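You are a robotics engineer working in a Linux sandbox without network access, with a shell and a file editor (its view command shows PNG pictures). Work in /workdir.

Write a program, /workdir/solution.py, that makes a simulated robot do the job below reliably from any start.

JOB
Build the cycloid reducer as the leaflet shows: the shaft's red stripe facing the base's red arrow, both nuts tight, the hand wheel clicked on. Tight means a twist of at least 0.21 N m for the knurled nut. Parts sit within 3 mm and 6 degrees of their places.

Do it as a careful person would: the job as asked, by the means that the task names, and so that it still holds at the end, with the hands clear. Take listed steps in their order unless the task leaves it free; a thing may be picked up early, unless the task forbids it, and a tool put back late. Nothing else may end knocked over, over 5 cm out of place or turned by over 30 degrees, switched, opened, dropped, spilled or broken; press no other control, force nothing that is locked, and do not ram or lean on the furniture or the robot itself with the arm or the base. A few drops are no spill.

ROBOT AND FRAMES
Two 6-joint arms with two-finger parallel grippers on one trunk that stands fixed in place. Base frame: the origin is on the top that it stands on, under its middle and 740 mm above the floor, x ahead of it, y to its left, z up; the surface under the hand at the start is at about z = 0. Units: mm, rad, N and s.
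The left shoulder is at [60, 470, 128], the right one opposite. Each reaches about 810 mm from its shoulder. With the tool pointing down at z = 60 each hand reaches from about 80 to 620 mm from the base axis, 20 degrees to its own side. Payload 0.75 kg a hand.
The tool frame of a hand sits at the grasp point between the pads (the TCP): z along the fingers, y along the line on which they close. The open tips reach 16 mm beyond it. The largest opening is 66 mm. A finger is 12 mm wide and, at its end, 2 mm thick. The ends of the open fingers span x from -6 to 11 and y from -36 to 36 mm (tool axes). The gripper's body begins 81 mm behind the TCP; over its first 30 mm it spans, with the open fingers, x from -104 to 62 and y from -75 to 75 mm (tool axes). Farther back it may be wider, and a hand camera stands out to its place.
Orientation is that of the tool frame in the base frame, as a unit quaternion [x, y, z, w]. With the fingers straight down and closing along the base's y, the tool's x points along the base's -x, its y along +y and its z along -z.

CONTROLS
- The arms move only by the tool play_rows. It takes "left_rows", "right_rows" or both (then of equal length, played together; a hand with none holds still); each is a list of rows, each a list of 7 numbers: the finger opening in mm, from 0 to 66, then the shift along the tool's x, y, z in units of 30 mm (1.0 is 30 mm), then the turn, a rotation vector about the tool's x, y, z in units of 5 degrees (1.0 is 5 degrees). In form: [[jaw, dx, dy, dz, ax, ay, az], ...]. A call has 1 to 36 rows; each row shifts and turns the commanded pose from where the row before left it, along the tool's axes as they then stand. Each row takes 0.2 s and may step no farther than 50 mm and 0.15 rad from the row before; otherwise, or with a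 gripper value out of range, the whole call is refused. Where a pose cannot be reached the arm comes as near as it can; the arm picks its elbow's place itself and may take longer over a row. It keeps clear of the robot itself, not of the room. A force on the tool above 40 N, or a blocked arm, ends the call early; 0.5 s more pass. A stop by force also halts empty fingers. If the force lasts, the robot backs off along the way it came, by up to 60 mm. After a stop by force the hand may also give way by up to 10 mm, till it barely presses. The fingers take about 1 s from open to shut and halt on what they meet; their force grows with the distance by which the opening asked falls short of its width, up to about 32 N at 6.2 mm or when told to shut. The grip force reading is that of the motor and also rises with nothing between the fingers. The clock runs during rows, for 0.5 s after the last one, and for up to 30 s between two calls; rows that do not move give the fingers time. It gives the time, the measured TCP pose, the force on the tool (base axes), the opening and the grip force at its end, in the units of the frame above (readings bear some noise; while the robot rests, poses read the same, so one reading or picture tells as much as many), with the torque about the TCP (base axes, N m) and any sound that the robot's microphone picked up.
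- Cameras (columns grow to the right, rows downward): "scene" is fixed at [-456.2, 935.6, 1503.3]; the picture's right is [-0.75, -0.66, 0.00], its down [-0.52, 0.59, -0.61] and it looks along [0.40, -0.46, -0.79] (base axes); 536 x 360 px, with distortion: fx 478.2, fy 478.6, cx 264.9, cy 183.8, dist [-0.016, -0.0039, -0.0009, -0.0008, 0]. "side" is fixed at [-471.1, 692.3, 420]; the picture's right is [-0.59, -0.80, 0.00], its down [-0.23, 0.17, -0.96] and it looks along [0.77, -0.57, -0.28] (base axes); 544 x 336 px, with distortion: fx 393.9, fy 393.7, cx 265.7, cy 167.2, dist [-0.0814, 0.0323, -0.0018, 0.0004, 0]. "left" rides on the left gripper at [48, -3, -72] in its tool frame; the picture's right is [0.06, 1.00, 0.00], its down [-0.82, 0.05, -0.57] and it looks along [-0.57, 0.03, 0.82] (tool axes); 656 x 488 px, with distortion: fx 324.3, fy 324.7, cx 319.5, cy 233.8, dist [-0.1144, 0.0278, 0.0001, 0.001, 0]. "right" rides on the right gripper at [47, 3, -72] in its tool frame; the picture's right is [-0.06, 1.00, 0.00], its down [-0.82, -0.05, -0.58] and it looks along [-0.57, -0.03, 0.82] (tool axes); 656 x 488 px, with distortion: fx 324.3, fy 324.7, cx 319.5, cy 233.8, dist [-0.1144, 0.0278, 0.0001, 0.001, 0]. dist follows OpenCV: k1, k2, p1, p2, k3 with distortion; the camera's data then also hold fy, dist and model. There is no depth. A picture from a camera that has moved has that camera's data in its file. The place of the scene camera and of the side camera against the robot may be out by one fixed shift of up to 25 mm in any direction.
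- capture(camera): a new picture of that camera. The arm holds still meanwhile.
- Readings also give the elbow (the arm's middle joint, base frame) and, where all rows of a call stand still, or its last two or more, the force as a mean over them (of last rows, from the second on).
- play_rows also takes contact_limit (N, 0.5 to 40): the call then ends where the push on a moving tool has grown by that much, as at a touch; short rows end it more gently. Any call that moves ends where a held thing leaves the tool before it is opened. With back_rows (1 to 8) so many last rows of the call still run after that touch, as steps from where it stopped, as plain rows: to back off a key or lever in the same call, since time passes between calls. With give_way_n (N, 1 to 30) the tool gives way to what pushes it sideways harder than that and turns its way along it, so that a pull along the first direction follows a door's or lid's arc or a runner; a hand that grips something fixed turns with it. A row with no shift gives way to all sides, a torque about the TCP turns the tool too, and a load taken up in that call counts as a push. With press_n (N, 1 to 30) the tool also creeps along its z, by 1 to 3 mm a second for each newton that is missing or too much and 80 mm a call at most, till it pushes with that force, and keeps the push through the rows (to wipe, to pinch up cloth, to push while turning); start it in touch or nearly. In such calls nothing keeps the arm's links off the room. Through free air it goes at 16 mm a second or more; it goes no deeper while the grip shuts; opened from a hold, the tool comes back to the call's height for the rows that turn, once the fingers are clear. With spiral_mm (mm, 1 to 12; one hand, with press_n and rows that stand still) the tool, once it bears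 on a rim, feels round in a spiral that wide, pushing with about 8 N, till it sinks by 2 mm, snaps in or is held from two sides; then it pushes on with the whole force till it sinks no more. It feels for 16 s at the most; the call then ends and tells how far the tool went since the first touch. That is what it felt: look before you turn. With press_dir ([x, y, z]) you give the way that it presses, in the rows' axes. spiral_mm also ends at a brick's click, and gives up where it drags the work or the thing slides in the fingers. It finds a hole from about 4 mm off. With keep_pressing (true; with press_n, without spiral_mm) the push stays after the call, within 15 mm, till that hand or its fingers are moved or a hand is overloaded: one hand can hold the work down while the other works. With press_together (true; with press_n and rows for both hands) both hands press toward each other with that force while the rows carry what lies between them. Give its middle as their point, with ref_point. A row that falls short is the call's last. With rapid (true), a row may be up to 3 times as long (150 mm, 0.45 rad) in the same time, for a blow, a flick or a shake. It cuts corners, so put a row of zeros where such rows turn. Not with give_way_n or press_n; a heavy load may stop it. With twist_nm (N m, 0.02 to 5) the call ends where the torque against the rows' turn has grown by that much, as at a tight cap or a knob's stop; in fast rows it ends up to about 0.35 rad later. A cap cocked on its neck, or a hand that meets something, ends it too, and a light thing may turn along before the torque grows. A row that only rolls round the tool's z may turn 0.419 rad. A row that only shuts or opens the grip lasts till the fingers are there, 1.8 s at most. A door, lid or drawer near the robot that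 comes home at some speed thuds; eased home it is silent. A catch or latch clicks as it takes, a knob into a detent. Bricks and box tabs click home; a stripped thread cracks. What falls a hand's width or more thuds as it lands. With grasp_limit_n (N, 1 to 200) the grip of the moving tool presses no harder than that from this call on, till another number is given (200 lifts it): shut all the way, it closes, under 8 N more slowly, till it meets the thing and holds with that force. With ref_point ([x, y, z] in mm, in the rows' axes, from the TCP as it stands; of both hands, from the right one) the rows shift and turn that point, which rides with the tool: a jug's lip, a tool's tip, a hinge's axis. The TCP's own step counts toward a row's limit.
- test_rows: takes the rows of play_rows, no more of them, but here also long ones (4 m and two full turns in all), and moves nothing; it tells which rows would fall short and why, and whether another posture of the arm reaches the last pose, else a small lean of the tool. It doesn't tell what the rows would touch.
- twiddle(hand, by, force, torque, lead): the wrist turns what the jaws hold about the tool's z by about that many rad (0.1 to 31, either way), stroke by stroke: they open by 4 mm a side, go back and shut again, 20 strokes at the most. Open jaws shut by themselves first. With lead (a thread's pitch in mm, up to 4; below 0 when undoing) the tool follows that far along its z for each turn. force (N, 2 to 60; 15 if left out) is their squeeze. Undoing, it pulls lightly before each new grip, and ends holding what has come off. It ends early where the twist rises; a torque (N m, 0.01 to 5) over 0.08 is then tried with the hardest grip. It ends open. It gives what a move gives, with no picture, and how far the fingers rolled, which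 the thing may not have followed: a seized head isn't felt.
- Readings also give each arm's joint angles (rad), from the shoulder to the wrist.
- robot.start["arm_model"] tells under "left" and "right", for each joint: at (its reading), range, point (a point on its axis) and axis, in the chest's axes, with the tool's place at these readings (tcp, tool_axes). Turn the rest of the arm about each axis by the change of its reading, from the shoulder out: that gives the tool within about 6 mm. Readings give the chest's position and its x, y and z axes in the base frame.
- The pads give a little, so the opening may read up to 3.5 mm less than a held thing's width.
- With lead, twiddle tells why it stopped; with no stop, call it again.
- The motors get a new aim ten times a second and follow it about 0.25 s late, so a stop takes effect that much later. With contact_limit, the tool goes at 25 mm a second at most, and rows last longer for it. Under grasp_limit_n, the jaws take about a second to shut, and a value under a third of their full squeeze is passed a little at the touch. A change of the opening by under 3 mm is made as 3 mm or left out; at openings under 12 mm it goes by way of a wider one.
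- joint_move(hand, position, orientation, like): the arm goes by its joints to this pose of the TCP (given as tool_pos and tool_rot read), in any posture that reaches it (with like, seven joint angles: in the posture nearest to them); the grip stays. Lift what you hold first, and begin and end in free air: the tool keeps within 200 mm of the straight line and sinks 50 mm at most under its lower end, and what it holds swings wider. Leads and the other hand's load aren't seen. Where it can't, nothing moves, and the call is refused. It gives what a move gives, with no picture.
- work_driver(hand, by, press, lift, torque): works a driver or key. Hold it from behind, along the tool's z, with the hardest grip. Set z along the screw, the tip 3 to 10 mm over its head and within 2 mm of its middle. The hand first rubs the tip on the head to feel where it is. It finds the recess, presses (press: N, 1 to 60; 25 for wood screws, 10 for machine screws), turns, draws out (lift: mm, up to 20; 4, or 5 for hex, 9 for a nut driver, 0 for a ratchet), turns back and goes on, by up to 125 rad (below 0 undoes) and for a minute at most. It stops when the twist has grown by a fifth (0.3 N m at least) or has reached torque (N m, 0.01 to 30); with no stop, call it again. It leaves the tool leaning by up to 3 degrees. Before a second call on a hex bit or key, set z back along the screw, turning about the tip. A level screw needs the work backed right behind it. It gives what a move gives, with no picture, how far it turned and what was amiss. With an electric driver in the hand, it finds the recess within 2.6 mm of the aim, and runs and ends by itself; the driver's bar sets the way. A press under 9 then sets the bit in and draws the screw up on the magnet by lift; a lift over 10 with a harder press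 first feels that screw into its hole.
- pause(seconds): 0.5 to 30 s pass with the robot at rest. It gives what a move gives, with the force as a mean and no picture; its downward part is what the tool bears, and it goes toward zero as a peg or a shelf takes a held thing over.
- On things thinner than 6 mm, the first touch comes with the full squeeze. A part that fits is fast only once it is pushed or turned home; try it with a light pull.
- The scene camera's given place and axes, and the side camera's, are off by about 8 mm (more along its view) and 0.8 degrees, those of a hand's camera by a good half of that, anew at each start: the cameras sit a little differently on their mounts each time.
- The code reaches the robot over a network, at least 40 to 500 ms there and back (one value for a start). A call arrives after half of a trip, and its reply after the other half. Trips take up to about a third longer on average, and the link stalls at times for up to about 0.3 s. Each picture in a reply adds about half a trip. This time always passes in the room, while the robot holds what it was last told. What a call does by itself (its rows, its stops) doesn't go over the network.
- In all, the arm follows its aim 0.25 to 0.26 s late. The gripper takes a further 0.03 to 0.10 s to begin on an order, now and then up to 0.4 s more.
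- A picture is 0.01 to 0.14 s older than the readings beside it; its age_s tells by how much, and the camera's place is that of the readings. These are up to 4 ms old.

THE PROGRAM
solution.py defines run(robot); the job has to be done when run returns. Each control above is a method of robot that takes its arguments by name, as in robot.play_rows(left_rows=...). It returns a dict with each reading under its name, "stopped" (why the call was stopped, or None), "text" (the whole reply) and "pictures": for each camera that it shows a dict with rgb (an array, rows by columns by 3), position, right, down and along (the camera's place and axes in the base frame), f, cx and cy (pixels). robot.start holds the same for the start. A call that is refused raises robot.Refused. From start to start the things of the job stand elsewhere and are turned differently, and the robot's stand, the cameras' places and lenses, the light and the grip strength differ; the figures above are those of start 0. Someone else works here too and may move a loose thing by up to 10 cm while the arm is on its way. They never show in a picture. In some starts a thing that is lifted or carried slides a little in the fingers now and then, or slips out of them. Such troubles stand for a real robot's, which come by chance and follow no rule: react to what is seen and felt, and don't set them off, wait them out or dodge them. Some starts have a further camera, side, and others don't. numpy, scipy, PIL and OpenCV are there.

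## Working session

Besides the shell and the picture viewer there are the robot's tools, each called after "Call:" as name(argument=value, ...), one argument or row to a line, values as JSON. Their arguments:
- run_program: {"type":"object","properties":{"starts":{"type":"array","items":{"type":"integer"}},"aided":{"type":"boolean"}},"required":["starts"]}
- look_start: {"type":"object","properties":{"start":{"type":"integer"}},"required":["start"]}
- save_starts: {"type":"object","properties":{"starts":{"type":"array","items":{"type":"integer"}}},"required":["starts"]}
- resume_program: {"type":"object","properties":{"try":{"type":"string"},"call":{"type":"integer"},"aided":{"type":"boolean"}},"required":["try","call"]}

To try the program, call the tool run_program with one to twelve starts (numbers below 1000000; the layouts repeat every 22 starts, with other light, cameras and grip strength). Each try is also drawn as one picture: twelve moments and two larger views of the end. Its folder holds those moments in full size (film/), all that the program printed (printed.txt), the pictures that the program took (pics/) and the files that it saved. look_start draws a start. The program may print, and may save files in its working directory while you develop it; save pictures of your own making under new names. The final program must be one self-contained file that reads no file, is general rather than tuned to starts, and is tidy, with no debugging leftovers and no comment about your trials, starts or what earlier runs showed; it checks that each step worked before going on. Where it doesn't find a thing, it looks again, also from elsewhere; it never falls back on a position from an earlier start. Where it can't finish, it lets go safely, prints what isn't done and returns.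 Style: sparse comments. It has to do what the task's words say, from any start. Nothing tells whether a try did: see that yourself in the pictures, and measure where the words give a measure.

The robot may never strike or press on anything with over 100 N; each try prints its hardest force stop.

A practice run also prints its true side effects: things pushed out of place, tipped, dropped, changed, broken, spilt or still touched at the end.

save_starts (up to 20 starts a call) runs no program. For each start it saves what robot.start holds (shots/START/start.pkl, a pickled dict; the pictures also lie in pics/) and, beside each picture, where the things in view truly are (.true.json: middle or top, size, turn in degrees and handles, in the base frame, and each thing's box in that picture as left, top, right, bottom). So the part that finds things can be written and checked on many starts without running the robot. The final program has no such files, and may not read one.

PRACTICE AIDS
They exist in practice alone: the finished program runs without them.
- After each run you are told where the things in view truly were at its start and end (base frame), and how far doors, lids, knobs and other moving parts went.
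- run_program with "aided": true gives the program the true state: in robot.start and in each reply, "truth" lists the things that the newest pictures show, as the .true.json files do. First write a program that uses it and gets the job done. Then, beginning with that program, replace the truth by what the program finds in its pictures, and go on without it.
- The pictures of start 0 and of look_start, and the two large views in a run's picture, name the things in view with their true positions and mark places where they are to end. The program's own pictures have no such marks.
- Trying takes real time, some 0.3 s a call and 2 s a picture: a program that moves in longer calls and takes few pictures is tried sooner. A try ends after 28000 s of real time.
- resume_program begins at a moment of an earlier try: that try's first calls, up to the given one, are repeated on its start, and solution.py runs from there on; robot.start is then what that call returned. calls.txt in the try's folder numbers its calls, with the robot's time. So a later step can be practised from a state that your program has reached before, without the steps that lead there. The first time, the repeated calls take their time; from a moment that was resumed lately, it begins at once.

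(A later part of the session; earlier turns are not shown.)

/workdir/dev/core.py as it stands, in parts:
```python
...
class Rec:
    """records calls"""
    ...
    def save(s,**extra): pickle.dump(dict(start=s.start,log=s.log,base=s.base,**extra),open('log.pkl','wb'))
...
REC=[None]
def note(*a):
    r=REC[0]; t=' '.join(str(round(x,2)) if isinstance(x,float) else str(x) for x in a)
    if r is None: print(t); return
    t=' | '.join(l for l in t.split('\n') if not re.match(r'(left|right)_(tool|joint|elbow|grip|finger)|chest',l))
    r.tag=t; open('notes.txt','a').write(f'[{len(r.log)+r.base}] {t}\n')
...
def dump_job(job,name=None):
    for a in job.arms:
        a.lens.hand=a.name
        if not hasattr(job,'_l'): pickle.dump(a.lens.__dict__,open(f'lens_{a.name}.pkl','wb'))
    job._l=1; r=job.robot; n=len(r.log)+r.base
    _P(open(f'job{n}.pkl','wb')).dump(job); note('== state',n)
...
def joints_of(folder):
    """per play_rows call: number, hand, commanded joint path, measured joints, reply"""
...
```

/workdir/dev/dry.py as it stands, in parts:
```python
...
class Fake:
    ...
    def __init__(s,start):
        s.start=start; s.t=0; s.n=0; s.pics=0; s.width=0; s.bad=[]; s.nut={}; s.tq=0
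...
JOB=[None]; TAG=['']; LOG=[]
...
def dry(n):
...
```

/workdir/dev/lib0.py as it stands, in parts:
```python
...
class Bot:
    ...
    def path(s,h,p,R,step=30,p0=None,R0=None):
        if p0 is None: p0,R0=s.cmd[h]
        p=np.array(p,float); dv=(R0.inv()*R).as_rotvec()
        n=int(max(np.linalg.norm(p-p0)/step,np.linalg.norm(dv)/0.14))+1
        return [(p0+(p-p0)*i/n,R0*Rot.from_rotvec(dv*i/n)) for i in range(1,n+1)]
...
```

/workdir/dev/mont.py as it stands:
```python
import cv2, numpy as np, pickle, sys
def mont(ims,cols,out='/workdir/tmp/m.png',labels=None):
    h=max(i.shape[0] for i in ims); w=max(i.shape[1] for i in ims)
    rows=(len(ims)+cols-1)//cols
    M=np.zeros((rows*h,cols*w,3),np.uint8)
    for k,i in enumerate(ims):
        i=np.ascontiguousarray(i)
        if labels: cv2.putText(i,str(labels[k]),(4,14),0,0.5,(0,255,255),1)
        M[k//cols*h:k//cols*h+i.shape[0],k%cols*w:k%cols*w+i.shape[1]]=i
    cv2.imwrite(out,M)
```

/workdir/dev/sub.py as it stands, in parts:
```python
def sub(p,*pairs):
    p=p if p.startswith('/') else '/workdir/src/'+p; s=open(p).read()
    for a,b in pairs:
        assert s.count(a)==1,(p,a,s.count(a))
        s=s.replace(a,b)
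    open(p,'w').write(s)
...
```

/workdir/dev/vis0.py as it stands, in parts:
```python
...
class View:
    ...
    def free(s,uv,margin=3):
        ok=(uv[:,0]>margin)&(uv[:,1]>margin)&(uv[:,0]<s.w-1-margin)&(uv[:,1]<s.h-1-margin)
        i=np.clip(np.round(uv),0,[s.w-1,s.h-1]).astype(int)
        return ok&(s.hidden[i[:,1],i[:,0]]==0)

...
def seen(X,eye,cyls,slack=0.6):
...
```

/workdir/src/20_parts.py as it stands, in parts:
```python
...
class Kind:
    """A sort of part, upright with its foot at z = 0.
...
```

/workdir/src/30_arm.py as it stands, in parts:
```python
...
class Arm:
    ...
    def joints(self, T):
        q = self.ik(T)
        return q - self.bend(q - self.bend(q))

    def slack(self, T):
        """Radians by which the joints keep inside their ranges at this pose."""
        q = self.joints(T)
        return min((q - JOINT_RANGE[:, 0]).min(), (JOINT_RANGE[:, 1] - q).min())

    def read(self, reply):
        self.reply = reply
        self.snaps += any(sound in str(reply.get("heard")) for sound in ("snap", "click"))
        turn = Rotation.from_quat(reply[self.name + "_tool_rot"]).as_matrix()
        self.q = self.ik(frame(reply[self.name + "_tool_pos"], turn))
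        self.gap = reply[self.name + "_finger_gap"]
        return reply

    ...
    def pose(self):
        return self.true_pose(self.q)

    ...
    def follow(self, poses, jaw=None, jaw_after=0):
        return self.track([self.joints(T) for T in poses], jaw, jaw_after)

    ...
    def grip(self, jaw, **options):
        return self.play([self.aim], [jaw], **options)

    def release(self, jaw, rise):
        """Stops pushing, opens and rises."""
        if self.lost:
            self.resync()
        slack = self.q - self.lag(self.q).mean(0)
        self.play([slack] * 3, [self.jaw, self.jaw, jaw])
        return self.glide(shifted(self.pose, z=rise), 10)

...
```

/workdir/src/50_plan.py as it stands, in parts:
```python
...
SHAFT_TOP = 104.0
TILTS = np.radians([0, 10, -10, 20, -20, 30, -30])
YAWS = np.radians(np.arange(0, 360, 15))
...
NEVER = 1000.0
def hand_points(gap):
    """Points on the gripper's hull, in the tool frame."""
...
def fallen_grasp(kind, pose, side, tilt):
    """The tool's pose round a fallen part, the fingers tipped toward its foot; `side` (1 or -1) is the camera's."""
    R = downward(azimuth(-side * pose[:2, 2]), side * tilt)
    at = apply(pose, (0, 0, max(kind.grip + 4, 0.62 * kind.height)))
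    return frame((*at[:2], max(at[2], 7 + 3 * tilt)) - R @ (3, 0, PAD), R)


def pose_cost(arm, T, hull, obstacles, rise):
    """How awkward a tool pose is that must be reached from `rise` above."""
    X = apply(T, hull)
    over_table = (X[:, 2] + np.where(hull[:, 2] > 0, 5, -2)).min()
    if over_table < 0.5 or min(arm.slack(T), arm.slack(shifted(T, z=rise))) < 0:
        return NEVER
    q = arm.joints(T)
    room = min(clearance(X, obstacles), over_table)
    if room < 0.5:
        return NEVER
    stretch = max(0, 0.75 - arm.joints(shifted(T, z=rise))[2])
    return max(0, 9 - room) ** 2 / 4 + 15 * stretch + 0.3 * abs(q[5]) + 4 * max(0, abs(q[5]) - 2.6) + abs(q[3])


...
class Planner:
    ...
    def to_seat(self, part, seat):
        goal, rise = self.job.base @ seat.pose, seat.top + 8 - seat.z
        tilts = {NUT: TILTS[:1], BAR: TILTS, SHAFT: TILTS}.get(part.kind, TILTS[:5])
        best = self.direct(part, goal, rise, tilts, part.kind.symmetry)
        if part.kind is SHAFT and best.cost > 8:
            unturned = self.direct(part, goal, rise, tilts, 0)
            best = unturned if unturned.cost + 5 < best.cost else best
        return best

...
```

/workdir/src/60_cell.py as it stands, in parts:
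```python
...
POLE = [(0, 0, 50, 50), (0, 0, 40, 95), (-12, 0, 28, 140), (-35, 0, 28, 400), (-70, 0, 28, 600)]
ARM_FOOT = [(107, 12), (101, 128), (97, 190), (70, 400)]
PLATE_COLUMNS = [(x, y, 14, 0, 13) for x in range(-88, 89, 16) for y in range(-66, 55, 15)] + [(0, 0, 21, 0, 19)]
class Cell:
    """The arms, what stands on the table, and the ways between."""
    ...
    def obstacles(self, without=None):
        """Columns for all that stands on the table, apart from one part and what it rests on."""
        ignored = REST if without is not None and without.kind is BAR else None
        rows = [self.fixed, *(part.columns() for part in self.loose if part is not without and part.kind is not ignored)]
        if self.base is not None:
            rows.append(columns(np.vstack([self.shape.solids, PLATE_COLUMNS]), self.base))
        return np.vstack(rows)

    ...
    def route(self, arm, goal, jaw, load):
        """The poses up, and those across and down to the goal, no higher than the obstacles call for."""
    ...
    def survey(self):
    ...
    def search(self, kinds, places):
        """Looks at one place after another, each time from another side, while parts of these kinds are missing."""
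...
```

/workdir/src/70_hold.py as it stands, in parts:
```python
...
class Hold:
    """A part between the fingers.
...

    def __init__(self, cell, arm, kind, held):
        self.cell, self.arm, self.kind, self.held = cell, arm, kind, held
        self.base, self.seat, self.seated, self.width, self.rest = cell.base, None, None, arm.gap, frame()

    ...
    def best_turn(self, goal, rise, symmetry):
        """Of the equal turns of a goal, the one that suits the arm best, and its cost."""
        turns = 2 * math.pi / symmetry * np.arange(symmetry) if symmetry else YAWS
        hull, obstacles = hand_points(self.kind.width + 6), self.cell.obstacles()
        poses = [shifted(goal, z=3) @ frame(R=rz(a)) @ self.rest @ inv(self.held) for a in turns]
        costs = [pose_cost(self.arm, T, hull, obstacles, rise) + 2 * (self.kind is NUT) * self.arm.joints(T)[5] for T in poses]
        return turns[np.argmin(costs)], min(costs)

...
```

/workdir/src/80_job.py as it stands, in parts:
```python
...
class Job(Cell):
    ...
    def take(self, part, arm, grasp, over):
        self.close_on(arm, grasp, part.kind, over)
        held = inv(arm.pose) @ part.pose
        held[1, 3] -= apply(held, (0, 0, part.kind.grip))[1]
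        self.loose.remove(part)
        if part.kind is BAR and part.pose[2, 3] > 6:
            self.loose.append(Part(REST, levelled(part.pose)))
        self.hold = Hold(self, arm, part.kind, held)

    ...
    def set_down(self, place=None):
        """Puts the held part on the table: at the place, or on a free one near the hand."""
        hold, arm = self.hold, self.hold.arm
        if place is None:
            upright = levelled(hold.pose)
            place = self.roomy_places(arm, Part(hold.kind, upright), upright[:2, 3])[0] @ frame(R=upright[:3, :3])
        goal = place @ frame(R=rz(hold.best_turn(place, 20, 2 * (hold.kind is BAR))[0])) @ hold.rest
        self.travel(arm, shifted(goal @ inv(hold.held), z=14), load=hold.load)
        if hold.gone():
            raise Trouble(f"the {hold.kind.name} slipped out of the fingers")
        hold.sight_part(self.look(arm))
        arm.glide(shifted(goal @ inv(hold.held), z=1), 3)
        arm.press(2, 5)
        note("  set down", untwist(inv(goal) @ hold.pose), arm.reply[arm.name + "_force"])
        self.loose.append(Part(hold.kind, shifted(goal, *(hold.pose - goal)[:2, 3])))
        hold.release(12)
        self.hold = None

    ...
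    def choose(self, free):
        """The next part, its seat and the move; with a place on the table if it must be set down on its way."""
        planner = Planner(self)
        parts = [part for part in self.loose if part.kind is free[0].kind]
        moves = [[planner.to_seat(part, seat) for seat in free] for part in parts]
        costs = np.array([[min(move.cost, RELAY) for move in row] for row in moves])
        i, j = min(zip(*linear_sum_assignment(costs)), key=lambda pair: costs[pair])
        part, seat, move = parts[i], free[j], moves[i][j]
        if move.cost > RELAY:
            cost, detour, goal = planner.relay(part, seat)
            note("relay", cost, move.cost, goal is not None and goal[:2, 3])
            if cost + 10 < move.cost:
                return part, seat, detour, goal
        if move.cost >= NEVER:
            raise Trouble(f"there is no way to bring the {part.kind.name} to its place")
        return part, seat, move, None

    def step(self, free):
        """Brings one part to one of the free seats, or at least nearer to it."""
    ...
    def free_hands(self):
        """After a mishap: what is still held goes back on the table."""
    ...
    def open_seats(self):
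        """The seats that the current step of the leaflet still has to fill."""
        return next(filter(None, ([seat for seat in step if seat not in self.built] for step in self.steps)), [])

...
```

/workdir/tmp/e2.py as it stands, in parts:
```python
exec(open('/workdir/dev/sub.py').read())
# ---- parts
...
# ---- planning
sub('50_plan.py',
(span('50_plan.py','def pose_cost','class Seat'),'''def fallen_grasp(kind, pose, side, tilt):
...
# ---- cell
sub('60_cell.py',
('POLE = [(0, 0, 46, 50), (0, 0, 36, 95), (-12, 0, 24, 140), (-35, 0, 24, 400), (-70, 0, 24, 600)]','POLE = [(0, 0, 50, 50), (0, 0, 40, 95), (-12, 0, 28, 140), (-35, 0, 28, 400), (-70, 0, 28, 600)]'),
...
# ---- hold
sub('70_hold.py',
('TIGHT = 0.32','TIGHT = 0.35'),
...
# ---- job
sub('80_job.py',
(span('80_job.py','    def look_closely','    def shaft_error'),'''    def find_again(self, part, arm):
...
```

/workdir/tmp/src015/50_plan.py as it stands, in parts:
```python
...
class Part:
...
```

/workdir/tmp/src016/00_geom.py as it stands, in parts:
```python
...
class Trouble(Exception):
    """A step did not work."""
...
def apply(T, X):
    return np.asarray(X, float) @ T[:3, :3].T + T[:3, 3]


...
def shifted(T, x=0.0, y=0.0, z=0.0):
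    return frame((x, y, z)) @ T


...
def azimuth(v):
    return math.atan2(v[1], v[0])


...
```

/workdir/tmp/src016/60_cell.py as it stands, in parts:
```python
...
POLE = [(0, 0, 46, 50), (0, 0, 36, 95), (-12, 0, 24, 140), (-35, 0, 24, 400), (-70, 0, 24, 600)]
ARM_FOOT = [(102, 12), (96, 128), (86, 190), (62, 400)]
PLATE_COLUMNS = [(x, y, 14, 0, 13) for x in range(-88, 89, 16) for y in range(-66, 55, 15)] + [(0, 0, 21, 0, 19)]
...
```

View /workdir/tmp/v.png

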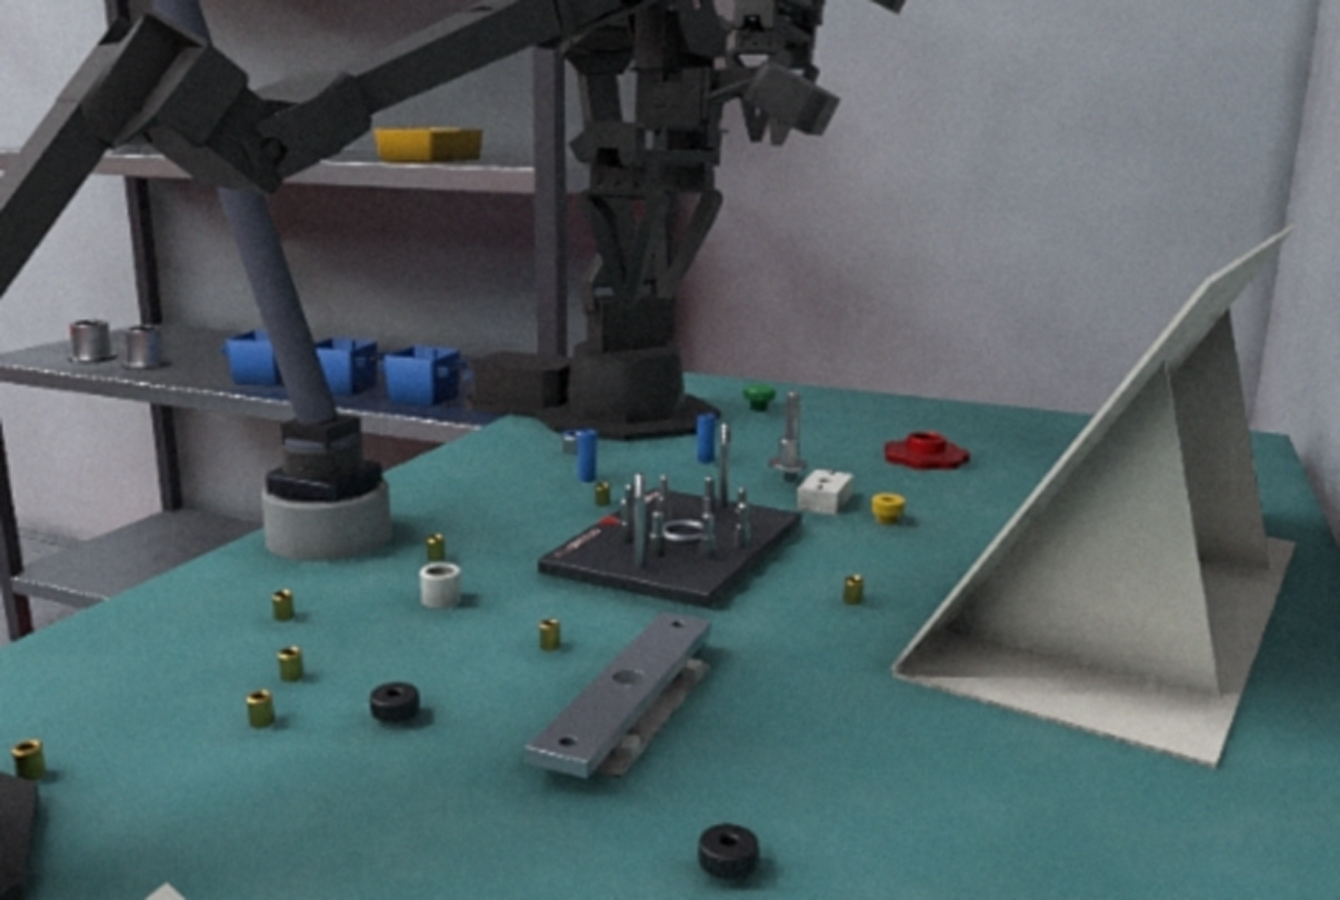

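```bash
cd /workdir && cat > tmp/a11.py <<'E'
import sys; sys.path.insert(0,'/workdir/dev')
from core import *
bands=[(-20,14),(14,40),(40,70),(70,100),(100,130),(130,190),(190,300)]
def prof(X,c): 
    r=norm(X[:,:2]-c,axis=1); return [int(r[(X[:,2]>a)&(X[:,2]<=b)].min(initial=999)) for a,b in bands]
for f in sorted(glob.glob('runs/016*'))+sorted(glob.glob('runs/013*')):
    try: J=joints_of(f)
    except Exception as e: print(f,e); continue
    best={}
    for j in J:
        a=j['arm']; bad='out of reach' in j['r']['text']
        P=j['P']; gap=j['r'][j['h']+'_finger_gap']
        if bad:
            m=re.search(r'row (\d+)',j['r']['text']); k=int(m[1]) if m else len(P)
            for kk in (k-2,k-1):
                if kk<0: continue
                T=a.fk(P[kk]); X=apply(T,hand_points(gap)); print(f[5:],j['n'],'BAD' if kk==k-1 else ' ok',T[:3,3].round(),P[kk].round(2),'foot',prof(X,a.shoulder[:2]) if norm(T[:2,3]-a.shoulder[:2])<250 else '','pole',prof(X,0) if norm(T[:2,3])<250 else '')
            print('    ',[l[:200] for l in j['r']['text'].split('\n') if 'out of reach' in l])
        else:
            T=a.fk(P[-1]); X=apply(T,hand_points(gap))
            for nm,c in(('foot',a.shoulder[:2]),('pole',0)): best[nm]=np.minimum(best.get(nm,999),prof(X,c))
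    print(f[5:],'min ok',best)
E
python tmp/a11.py 2>&1 | cut -c1-230
```

```text
016_start100 197 BAD [ 40. -63.  53.] [-1.49  1.02  0.72 -0.33  1.54 -1.23] foot  pole [999, 57, 50, 49, 42, 47, 78]
     ["left hand out of reach, approached as far as the arm can: row 1 (row 1: the arm would meet the robot's body; short by 18.0 mm and 0.017 rad)"]
016_start100 200  ok [ 39. -65.  35.] [-1.49  1.04  0.73 -0.33  1.51 -1.22] foot  pole [999, 52, 50, 50, 43, 48, 78]
016_start100 200 BAD [ 37. -66.  30.] [-1.49  1.04  0.75 -0.34  1.49 -1.22] foot  pole [62, 51, 48, 49, 43, 48, 77]
     ["left hand out of reach, approached as far as the arm can: row 2 (row 2: the arm would meet the robot's body; short by 5.0 mm and 0.0 rad)"]
016_start100 min ok {'foot': array([217, 186, 182, 139, 134, 133, 162]), 'pole': array([67, 66, 50, 41, 27, 31, 40])}
016_start101 min ok {'foot': array([206, 202, 196, 152, 152, 152, 177]), 'pole': array([197, 160, 147, 110, 110, 108, 108])}
016_start103 min ok {'foot': array([136, 136, 132, 113, 112, 107, 144]), 'pole': array([204,  64,  58,  49,  38,  36,  39])}
016_start104 min ok {'foot': array([155, 152, 147, 105, 104, 104, 109]), 'pole': array([274,  91,  80,  67,  45,  43,  82])}
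016_start106 min ok {'foot': array([999, 488, 121, 116, 108,  92,  91]), 'pole': array([999, 339, 324, 308, 290, 213, 106])}
016_start107 min ok {'foot': array([134, 135, 137, 103, 102, 102, 133]), 'pole': array([200,  94,  70,  58,  31,  31,  31])}
016_start89 min ok {'foot': array([999, 999, 999, 999, 999, 608, 191]), 'pole': array([999, 999, 999, 999, 999, 295, 235])}
016_start90 min ok {'foot': array([155, 145, 135, 109, 105, 105, 116]), 'pole': array([162,  87,  73,  64,  27,  27,  28])}
016_start94 393  ok [  30. -322.   54.] [ 1.76 -0.32  2.47  0.01  1.   -0.6 ] foot [999, 130, 123, 114, 93, 94, 103] pole 
016_start94 393 BAD [  30. -322.   45.] [ 1.76 -0.29  2.49  0.01  0.96 -0.6 ] foot [999, 128, 118, 109, 94, 94, 103] pole 
     ["right hand out of reach, approached as far as the arm can: row 2 (row 2: the arm would meet the robot's body; short by 8.0 mm and 0.0 rad)"]
016_start94 395 BAD [  30. -322.   37.] [ 1.75 -0.27  2.51  0.01  0.91 -0.61] foot [999, 126, 118, 94, 94, 102, 103] pole 
     ["right hand out of reach, approached as far as the arm can: row 1 (row 1: the arm would meet the robot's body; short by 15.0 mm and 0.017 rad)"]
016_start94 397 BAD [  29. -322.   45.] [ 1.76 -0.3   2.49  0.02  0.96 -0.6 ] foot [999, 128, 118, 109, 93, 93, 102] pole 
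     ["right hand out of reach, approached as far as the arm can: row 1 (row 1: the arm would meet the robot's body; short by 8.0 mm and 0.017 rad)"]
016_start94 min ok {'foot': array([127, 128, 123, 103,  97,  97, 104]), 'pole': array([211,  78,  65,  51,  34,  27,  26])}
016_start95 196  ok [ 184. -516.   82.] [-0.35 -0.18  2.31 -0.    1.36 -0.01] foot [999, 999, 127, 121, 127, 93, 144] pole 
016_start95 196 BAD [ 184. -516.   62.] [-0.35 -0.12  2.34 -0.    1.27 -0.  ] foot [999, 999, 121, 125, 118, 94, 160] pole 
     ["right hand out of reach, approached as far as the arm can: row 21 (row 21: the arm would meet the robot's body; short by 17.0 mm and 0.017 rad)"]
016_start95 min ok {'foot': array([125, 125, 125, 100, 100,  97, 148]), 'pole': array([150, 116, 105,  90,  66,  64,  77])}
016_start96 min ok {'foot': array([204, 199, 191, 148, 137, 135, 162]), 'pole': array([231,  88,  75,  51,  46,  44,  44])}
016_start99 416 BAD [ 119. -325.   47.] [ 1.11 -0.28  2.48  0.07  0.96  0.56] foot [999, 132, 121, 111, 95, 100, 106] pole 
     ["right hand out of reach, approached as far as the arm can: row 1 (row 1: the arm would meet the robot's body; short by 8.0 mm and 0.017 rad)"]
016_start99 418 BAD [ 120. -324.   37.] [ 1.11 -0.24  2.49  0.07  0.9   0.56] foot [999, 131, 118, 102, 96, 107, 108] pole 
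     ["right hand out of reach, approached as far as the arm can: row 1 (row 1: the arm would meet the robot's body; short by 5.0 mm and 0.0 rad)"]
016_start99 420 BAD [ 119. -325.   33.] [ 1.11 -0.24  2.51  0.07  0.88  0.55] foot [999, 126, 116, 100, 95, 106, 106] pole 
     ["right hand out of reach, approached as far as the arm can: row 1 (row 1: the arm would meet the robot's body; short by 9.0 mm and 0.017 rad)"]
016_start99 min ok {'foot': array([146, 139, 127,  98,  98,  98, 110]), 'pole': array([240,  80,  71,  59,  43,  43,  53])}
013_start44 min ok {'foot': array([266, 262, 257, 214, 213, 216, 186]), 'pole': array([395, 242, 228, 214, 183, 181, 145])}
013_start49 min ok {'foot': array([131, 131, 131, 102, 102, 101, 134]), 'pole': array([267, 161, 153, 142, 129, 101, 119])}
013_start52 min ok {'foot': array([221, 198, 192, 148, 147, 147, 173]), 'pole': array([231,  88,  53,  51,  46,   8,  16])}
013_start57 min ok {'foot': array([206, 201, 196, 152, 151, 151, 180]), 'pole': array([106,  97,  79,  46,  45,  43,  77])}
013_start61 min ok {'foot': array([114, 114, 116, 117, 106, 104, 159]), 'pole': array([137, 116,  56,  49,  46,  38,  57])}
013_start65 min ok {'foot': array([138, 134, 125, 109, 109, 108, 128]), 'pole': array([169, 157, 142, 125, 111, 110, 125])}
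```

```bash
cd /workdir && cat > tmp/e3.py <<'E'
exec(open('/workdir/dev/sub.py').read())
sub('60_cell.py',("ARM_FOOT = [(107, 12),","ARM_FOOT = [(102, 12),"))
sub('50_plan.py',("TILTS = np.radians([0, 10, -10, 20, -20, 30, -30])","TILTS = np.radians([0, 10, -10, 20, -20, 30, -30, 40, -40])"),
("""    if over_table < 0.5 or min(arm.slack(T), arm.slack(shifted(T, z=rise))) < 0:
        return NEVER
    q = arm.joints(T)
""","""    slack = min(arm.slack(T), arm.slack(shifted(T, z=rise)))
    if over_table < 0.5 or slack < 0:
        return NEVER
    q = arm.joints(T)
"""),
("    return max(0, 9 - room) ** 2 / 4 + 15 * stretch + 0.3 * abs(q[5]) + 4 * max(0, abs(q[5]) - 2.6) + abs(q[3])",
 "    limits = 15 * stretch + 300 * max(0, 0.04 - slack) + 4 * max(0, abs(q[5]) - 2.6)\n    return max(0, 9 - room) ** 2 / 4 + limits + 0.3 * abs(q[5]) + abs(q[3])"),
("seat.top + 8 - seat.z\n        tilts = {NUT: TILTS[:1], BAR: TILTS, SHAFT: TILTS}","seat.top + 12 - seat.z\n        tilts = {NUT: TILTS[:1], BAR: TILTS[:7], SHAFT: TILTS[:7]}"))
sub('70_hold.py',("turns = 2 * math.pi / symmetry * np.arange(symmetry) if symmetry else YAWS","turns = np.linspace(0, 2 * math.pi, symmetry or 72, endpoint=False)"),
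("""    def __init__(self, cell, arm, kind, held):
        self.cell, self.arm, self.kind, self.held = cell, arm, kind, held
""","""    def __init__(self, cell, arm, part, held):
        self.cell, self.arm, self.part, self.kind, self.held = cell, arm, part, part.kind, held
"""))
sub('80_job.py',("self.hold = Hold(self, arm, part.kind, held)","self.hold = Hold(self, arm, part, held)"),
("""        self.loose.append(Part(hold.kind, shifted(goal, *(hold.pose - goal)[:2, 3])))
""","""        self.loose.append(Part(hold.kind, shifted(goal, *(hold.pose - goal)[:2, 3])))
        self.loose[-1].tried = [] if planned else hold.part.tried
"""),
("""        hold, arm = self.hold, self.hold.arm
        if place is None:
""","""        hold, arm, planned = self.hold, self.hold.arm, place is not None
        if not planned:
"""),
("""        if move.cost >= NEVER:
            raise Trouble(f"there is no way""","""        if move.cost >= NEVER:
            self.fixed[:, 2] -= 2.5  # the next try gets by with less margin
            raise Trouble(f"there is no way"""))
E
python tmp/e3.py; export OMP_NUM_THREADS=1 OPENBLAS_NUM_THREADS=1; (python dev/dry.py 9 17 20 12 > tmp/o1.txt 2>&1 & FALL=0.5 python dev/dry.py 0 1 2 3 4 > tmp/o2.txt 2>&1; wait); cat tmp/o1.txt tmp/o2.txt | grep -v "made fast"
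```

```text
9 ok calls 448 pics 107 sim 879 cpu 37 relays 2 tilted 5 worst 20.95876493260704 []
17 ok calls 466 pics 110 sim 920 cpu 27 relays 3 tilted 8 worst 24.57713531483922 []
20 ok calls 435 pics 105 sim 839 cpu 25 relays 1 tilted 7 worst 20.837703199372825 []
12 ok calls 421 pics 105 sim 852 cpu 33 relays 1 tilted 2 worst 23.13692956495272 []
0 ok calls 511 pics 117 sim 1056 cpu 46 relays 7 tilted 3 worst 10.606021504404193 []
1 FAIL the fallen nut can't be taken calls 397 pics 95 sim 762 cpu 26 relays 9 tilted 3 worst 14.467267012458489 ["TROUBLE the fallen nut can't be taken", "TROUBLE the fallen nut can't be taken", "TROUBLE the fallen nut can't be taken", "TROUBLE the fallen nut can't be taken"]
2 FAIL the fallen nut can't be taken calls 382 pics 90 sim 774 cpu 32 relays 7 tilted 0 worst 13.767484172072878 ["TROUBLE the fallen nut can't be taken", "TROUBLE the fallen nut can't be taken", "TROUBLE the fallen nut can't be taken", "TROUBLE the fallen nut can't be taken"]
3 FAIL the fallen roller can't be taken calls 56 pics 11 sim 122 cpu 2 relays 2 tilted 1 worst 13.555888199495447 ["TROUBLE the fallen roller can't be taken", "TROUBLE the fallen roller can't be taken", "TROUBLE the fallen roller can't be taken", "TROUBLE the fallen roller can't be taken"]
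4 ok calls 519 pics 121 sim 1028 cpu 26 relays 8 tilted 5 worst 16.868187256456473 []
```

```bash
cd /workdir && cat > tmp/a10.py <<'E'
import sys,os; sys.argv=sys.argv[:1]; os.environ['FALL']='0.5'
exec(open('/workdir/dev/dry.py').read().split("if __name__")[0])
for n in (1,2,3):
    np.random.seed(0); dry(n); job=JOB[0]
    print([l for l in LOG if l.startswith('flip')])
    k=job.open_seats()[0].kind
    for p in job.loose:
        if p.kind is k and p.fallen:
            O=job.obstacles(p); d=norm(O[:,:2]-p.at,axis=1)-O[:,2]; print(p.at,p.lean,math.degrees(azimuth(p.pose[:2,2])),O[np.argsort(d)[:3]],np.sort(d)[:3])
            hull=hand_points(k.width+14)
            for a in job.arms:
                for side in (1,-1):
                    print(a.name,side,[(round(pose_cost(a,g:=fallen_grasp(k,p.pose,side,t),hull,O,35)),round(a.slack(g),2),round(apply(g,hull)[:,2].min(),1)) for t in np.radians(range(55,-1,-10))])
E
python tmp/a10.py
```

```text
1 FAIL the fallen nut can't be taken calls 397 pics 95 sim 762 cpu 25 relays 9 tilted 3 worst 14.467267012458489 ["TROUBLE the fallen nut can't be taken", "TROUBLE the fallen nut can't be taken", "TROUBLE the fallen nut can't be taken", "TROUBLE the fallen nut can't be taken"]
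['flip 8.0 90.0 [218.76 -48.69]', 'flip 8.0 90.0 [218.76 -48.69]', 'flip 3.2 90.0 [ 150.02 -585.68]', 'flip 3.2 90.0 [ 150.02 -585.68]', 'flip 101.4 90.0 [ 516.04 -362.07]', 'flip 101.4 90.0 [ 516.04 -362.07]', 'flip 3.0 90.0 [ 460.01 -400.03]', 'flip 3.0 90.0 [ 460.01 -400.03]', 'flip 3.0 179.0000000000001 [ 262.21 -462.14]', 'flip 3.0 179.0000000000001 [ 262.21 -462.14]', 'flip 1000.0 90.0 [ 180.61 -458.07]', 'flip 1000.0 90.0 [ 180.61 -458.07]', 'flip 1000.0 90.0 [ 180.61 -458.07]', 'flip 1000.0 90.0 [ 180.61 -458.07]']
[ 180.61 -458.07] 90.0 -137.7639424077498 [[  60.  -469.9  102.    12. ]
 [  60.  -469.9  101.   128. ]
 [  60.  -469.9   97.   190. ]] [19.19 20.19 24.19]
left 1 [(1000, np.float64(-0.3), np.float64(5.2)), (1000, np.float64(-0.3), np.float64(5.6)), (1000, np.float64(-0.3), np.float64(6.0)), (1000, np.float64(-0.3), np.float64(6.7)), (1000, np.float64(-0.3), np.float64(7.7)), (1000, np.float64(-0.3), np.float64(8.7))]
left -1 [(1000, np.float64(-0.3), np.float64(-21.0)), (1000, np.float64(-0.3), np.float64(3.4)), (1000, np.float64(-0.3), np.float64(6.0)), (1000, np.float64(-0.3), np.float64(6.7)), (1000, np.float64(-0.3), np.float64(7.7)), (1000, np.float64(-0.3), np.float64(8.7))]
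right 1 [(1000, np.float64(-0.0), np.float64(5.2)), (1000, np.float64(0.01), np.float64(5.6)), (1000, np.float64(0.02), np.float64(6.0)), (1000, np.float64(0.05), np.float64(6.7)), (1000, np.float64(0.11), np.float64(7.7)), (1000, np.float64(0.19), np.float64(8.7))]
right -1 [(1000, np.float64(0.05), np.float64(-21.0)), (1000, np.float64(0.01), np.float64(3.4)), (1000, np.float64(0.01), np.float64(6.0)), (1000, np.float64(0.05), np.float64(6.7)), (1000, np.float64(0.1), np.float64(7.7)), (1000, np.float64(0.17), np.float64(8.7))]
[ 360. -500.] 90.0 105.0 [[ 337.12 -413.6    25.     21.  ]
 [ 337.22 -397.6    25.     13.  ]
 [ 337.32 -381.6    25.     13.  ]] [64.38 79.91 95.56]
left 1 [(1000, np.float64(-0.3), np.float64(5.2)), (1000, np.float64(-0.3), np.float64(5.6)), (1000, np.float64(-0.3), np.float64(6.0)), (1000, np.float64(-0.3), np.float64(6.7)), (1000, np.float64(-0.3), np.float64(7.7)), (1000, np.float64(-0.3), np.float64(8.7))]
left -1 [(1000, np.float64(-0.3), np.float64(-21.0)), (1000, np.float64(-0.3), np.float64(3.4)), (1000, np.float64(-0.3), np.float64(6.0)), (1000, np.float64(-0.3), np.float64(6.7)), (1000, np.float64(-0.3), np.float64(7.7)), (1000, np.float64(-0.3), np.float64(8.7))]
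right 1 [(1000, np.float64(0.39), np.float64(5.2)), (1000, np.float64(0.56), np.float64(5.6)), (1, np.float64(0.6), np.float64(6.0)), (1, np.float64(0.52), np.float64(6.7)), (1, np.float64(0.49), np.float64(7.7)), (1, np.float64(0.51), np.float64(8.7))]
right -1 [(1000, np.float64(0.7), np.float64(-21.0)), (1000, np.float64(0.69), np.float64(3.4)), (1, np.float64(0.6), np.float64(6.0)), (1, np.float64(0.52), np.float64(6.7)), (1, np.float64(0.49), np.float64(7.7)), (1, np.float64(0.51), np.float64(8.7))]
2 FAIL the fallen nut can't be taken calls 382 pics 90 sim 774 cpu 32 relays 7 tilted 0 worst 13.767484172072878 ["TROUBLE the fallen nut can't be taken", "TROUBLE the fallen nut can't be taken", "TROUBLE the fallen nut can't be taken", "TROUBLE the fallen nut can't be taken"]
['flip 26.5 90.0 [  85.39 -152.29]', 'flip 26.5 90.0 [  85.39 -152.29]', 'flip 4.2 90.0 [160.89 122.99]', 'flip 4.2 90.0 [160.89 122.99]', 'flip 3.4 90.0 [  18.49 -330.59]', 'flip 3.4 90.0 [  18.49 -330.59]', 'flip 3.4 90.0 [  99.09 -224.66]', 'flip 3.4 90.0 [  99.09 -224.66]', 'flip 3.1 90.0 [ 406.27 -261.18]', 'flip 3.1 90.0 [ 406.27 -261.18]', 'flip 3.2 90.0 [60.66 35.93]', 'flip 3.2 90.0 [60.66 35.93]', 'flip 3.6 90.0 [ 128.96 -133.03]', 'flip 3.9 90.0 [ 128.96 -133.03]', 'flip 1000.0 90.0 [214.4  485.53]', 'flip 1000.0 90.0 [214.4  485.53]', 'flip 1000.0 90.0 [214.4  485.53]', 'flip 1000.0 90.0 [214.4  485.53]']
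[214.4  485.53] 90.0 -132.6419636637326 [[ 60.  469.9 102.   12. ]
 [ 60.  469.9 101.  128. ]
 [ 60.  469.9  97.  190. ]] [53.19 54.19 58.19]
left 1 [(1000, np.float64(0.06), np.float64(5.2)), (1000, np.float64(0.08), np.float64(5.6)), (1000, np.float64(0.1), np.float64(6.0)), (1000, np.float64(0.14), np.float64(6.7)), (1000, np.float64(0.21), np.float64(7.7)), (1000, np.float64(0.28), np.float64(8.7))]
left -1 [(1000, np.float64(0.09), np.float64(-21.0)), (1000, np.float64(0.07), np.float64(3.4)), (1000, np.float64(0.09), np.float64(6.0)), (1000, np.float64(0.13), np.float64(6.7)), (1000, np.float64(0.19), np.float64(7.7)), (1000, np.float64(0.27), np.float64(8.7))]
right 1 [(1000, np.float64(-0.3), np.float64(5.2)), (1000, np.float64(-0.3), np.float64(5.6)), (1000, np.float64(-0.3), np.float64(6.0)), (1000, np.float64(-0.3), np.float64(6.7)), (1000, np.float64(-0.3), np.float64(7.7)), (1000, np.float64(-0.3), np.float64(8.7))]
right -1 [(1000, np.float64(-0.3), np.float64(-21.0)), (1000, np.float64(-0.3), np.float64(3.4)), (1000, np.float64(-0.3), np.float64(6.0)), (1000, np.float64(-0.3), np.float64(6.7)), (1000, np.float64(-0.3), np.float64(7.7)), (1000, np.float64(-0.3), np.float64(8.7))]
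3 FAIL the fallen roller can't be taken calls 56 pics 11 sim 122 cpu 3 relays 2 tilted 1 worst 13.555888199495447 ["TROUBLE the fallen roller can't be taken", "TROUBLE the fallen roller can't be taken", "TROUBLE the fallen roller can't be taken", "TROUBLE the fallen roller can't be taken"]
['flip 1.8 98.2 [177.62 159.76]', 'flip 1.8 98.2 [177.62 159.76]', 'flip 3.4 90.0 [ 237.17 -360.94]', 'flip 3.4 90.0 [ 237.17 -360.94]', 'flip 1000.0 90.0 [ 179.36 -448.48]', 'flip 1000.0 90.0 [ 179.36 -448.48]', 'flip 1000.0 90.0 [ 179.36 -448.48]', 'flip 1000.0 90.0 [ 179.36 -448.48]']
[ 179.36 -448.48] 90.0 116.63160556183688 [[  60. -470.  102.   12.]
 [  60. -470.  101.  128.]
 [  60. -470.   97.  190.]] [19.28 20.28 24.28]
left 1 [(1000, np.float64(-0.3), np.float64(1.7)), (1000, np.float64(-0.3), np.float64(1.6)), (1000, np.float64(-0.3), np.float64(1.5)), (1000, np.float64(-0.3), np.float64(1.7)), (1000, np.float64(-0.3), np.float64(2.1)), (1000, np.float64(-0.3), np.float64(2.7))]
left -1 [(1000, np.float64(-0.3), np.float64(-24.4)), (1000, np.float64(-0.3), np.float64(-0.5)), (1000, np.float64(-0.3), np.float64(1.5)), (1000, np.float64(-0.3), np.float64(1.7)), (1000, np.float64(-0.3), np.float64(2.1)), (1000, np.float64(-0.3), np.float64(2.7))]
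right 1 [(1000, np.float64(0.05), np.float64(1.7)), (1000, np.float64(0.19), np.float64(1.6)), (1000, np.float64(0.21), np.float64(1.5)), (1000, np.float64(0.19), np.float64(1.7)), (1000, np.float64(0.18), np.float64(2.1)), (1000, np.float64(0.19), np.float64(2.7))]
right -1 [(1000, np.float64(0.31), np.float64(-24.4)), (1000, np.float64(0.26), np.float64(-0.5)), (1000, np.float64(0.22), np.float64(1.5)), (1000, np.float64(0.19), np.float64(1.7)), (1000, np.float64(0.18), np.float64(2.1)), (1000, np.float64(0.19), np.float64(2.7))]
```

```bash
cd /workdir && cat > tmp/drops.py <<'E'
import os; os.environ['OMP_NUM_THREADS']=os.environ['OPENBLAS_NUM_THREADS']='1'
import sys; sys.path.insert(0,'/workdir/dev')
import core
from core import *
class Done(Exception): pass
DROP=[]; DROPPED=[]
_go=Cell.go
def go(self,arm,goal,jaw=None,load=None):
    if load is None or not DROP: return _go(self,arm,goal,jaw,load)
    up,onward=self.route(arm,goal,arm.jaw,load); P=up+onward; k=min(DROP.pop(),len(P)-1)
    arm.follow(P[:k+3],min(66,arm.gap+8),jaw_after=k); arm.grip(0); DROPPED.append(1)
    note('DROP at',P[k][:3,3],'row',k); raise Trouble('dropped')
Cell.go=go
_take=Job.take
def take(self,part,*a):
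    if DROPPED and not part.fallen: raise Done()
    return _take(self,part,*a)
Job.take=take
Job.true_shaft=lambda s,w:None
_choose=Job.choose
def choose(self,free):
    if not DROPPED: return _choose(self,free)
    same=[p for p in self.loose if p.kind is free[0].kind][:-1]; hide=Kind('x',free[0].kind.shape,'',0,free[0].kind.middle,1,1)
    for p in same: p.kind=hide
    try: return _choose(self,free)
    finally:
        for p in same: p.kind=free[0].kind
Job.choose=choose
ORDER=[ROLLER,SHAFT,TUBE,BAR,BUSH,NUT,ROLLER,BEARING,GUIDE,DISC,WHEEL]
def run(robot):
    r=core.REC[0]=core.Rec(robot); seed=int(abs(robot.start['left_tool_pos'][0]*10+robot.start['right_tool_pos'][1]*70)); rng=np.random.default_rng(seed)
    try:
        job=Job(r); job.survey(); dump_job(job)
        for i in range(5):
            kind=ORDER[(seed+i)%len(ORDER)]; seat=[s for st in job.steps for s in st if s.kind is kind][0]
            DROP[:]=[int(rng.choice([3,4,5,6,8,10,13]))]; DROPPED.clear(); note('#### trial',kind.name); res='FAILED'; seen=[]
            for _ in range(10):
                try:
                    if job.hold: job.free_hands()
                    else: job.step([seat])
                except Done: res='RECOVERED'; break
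                except job.mishaps as t:
                    note('TROUBLE',t)
                    if str(t).startswith('no ') or seen.count(str(t))>1: break
                    seen.append(str(t))
                finally: dump_job(job)
            note('####',res,kind.name); print(res,kind.name)
            if job.hold: job.hold.release(); job.hold=None
    finally: r.save()
E
cp tmp/drops.py solution.py; python -c "import solution"
```

```text
(no output)
```

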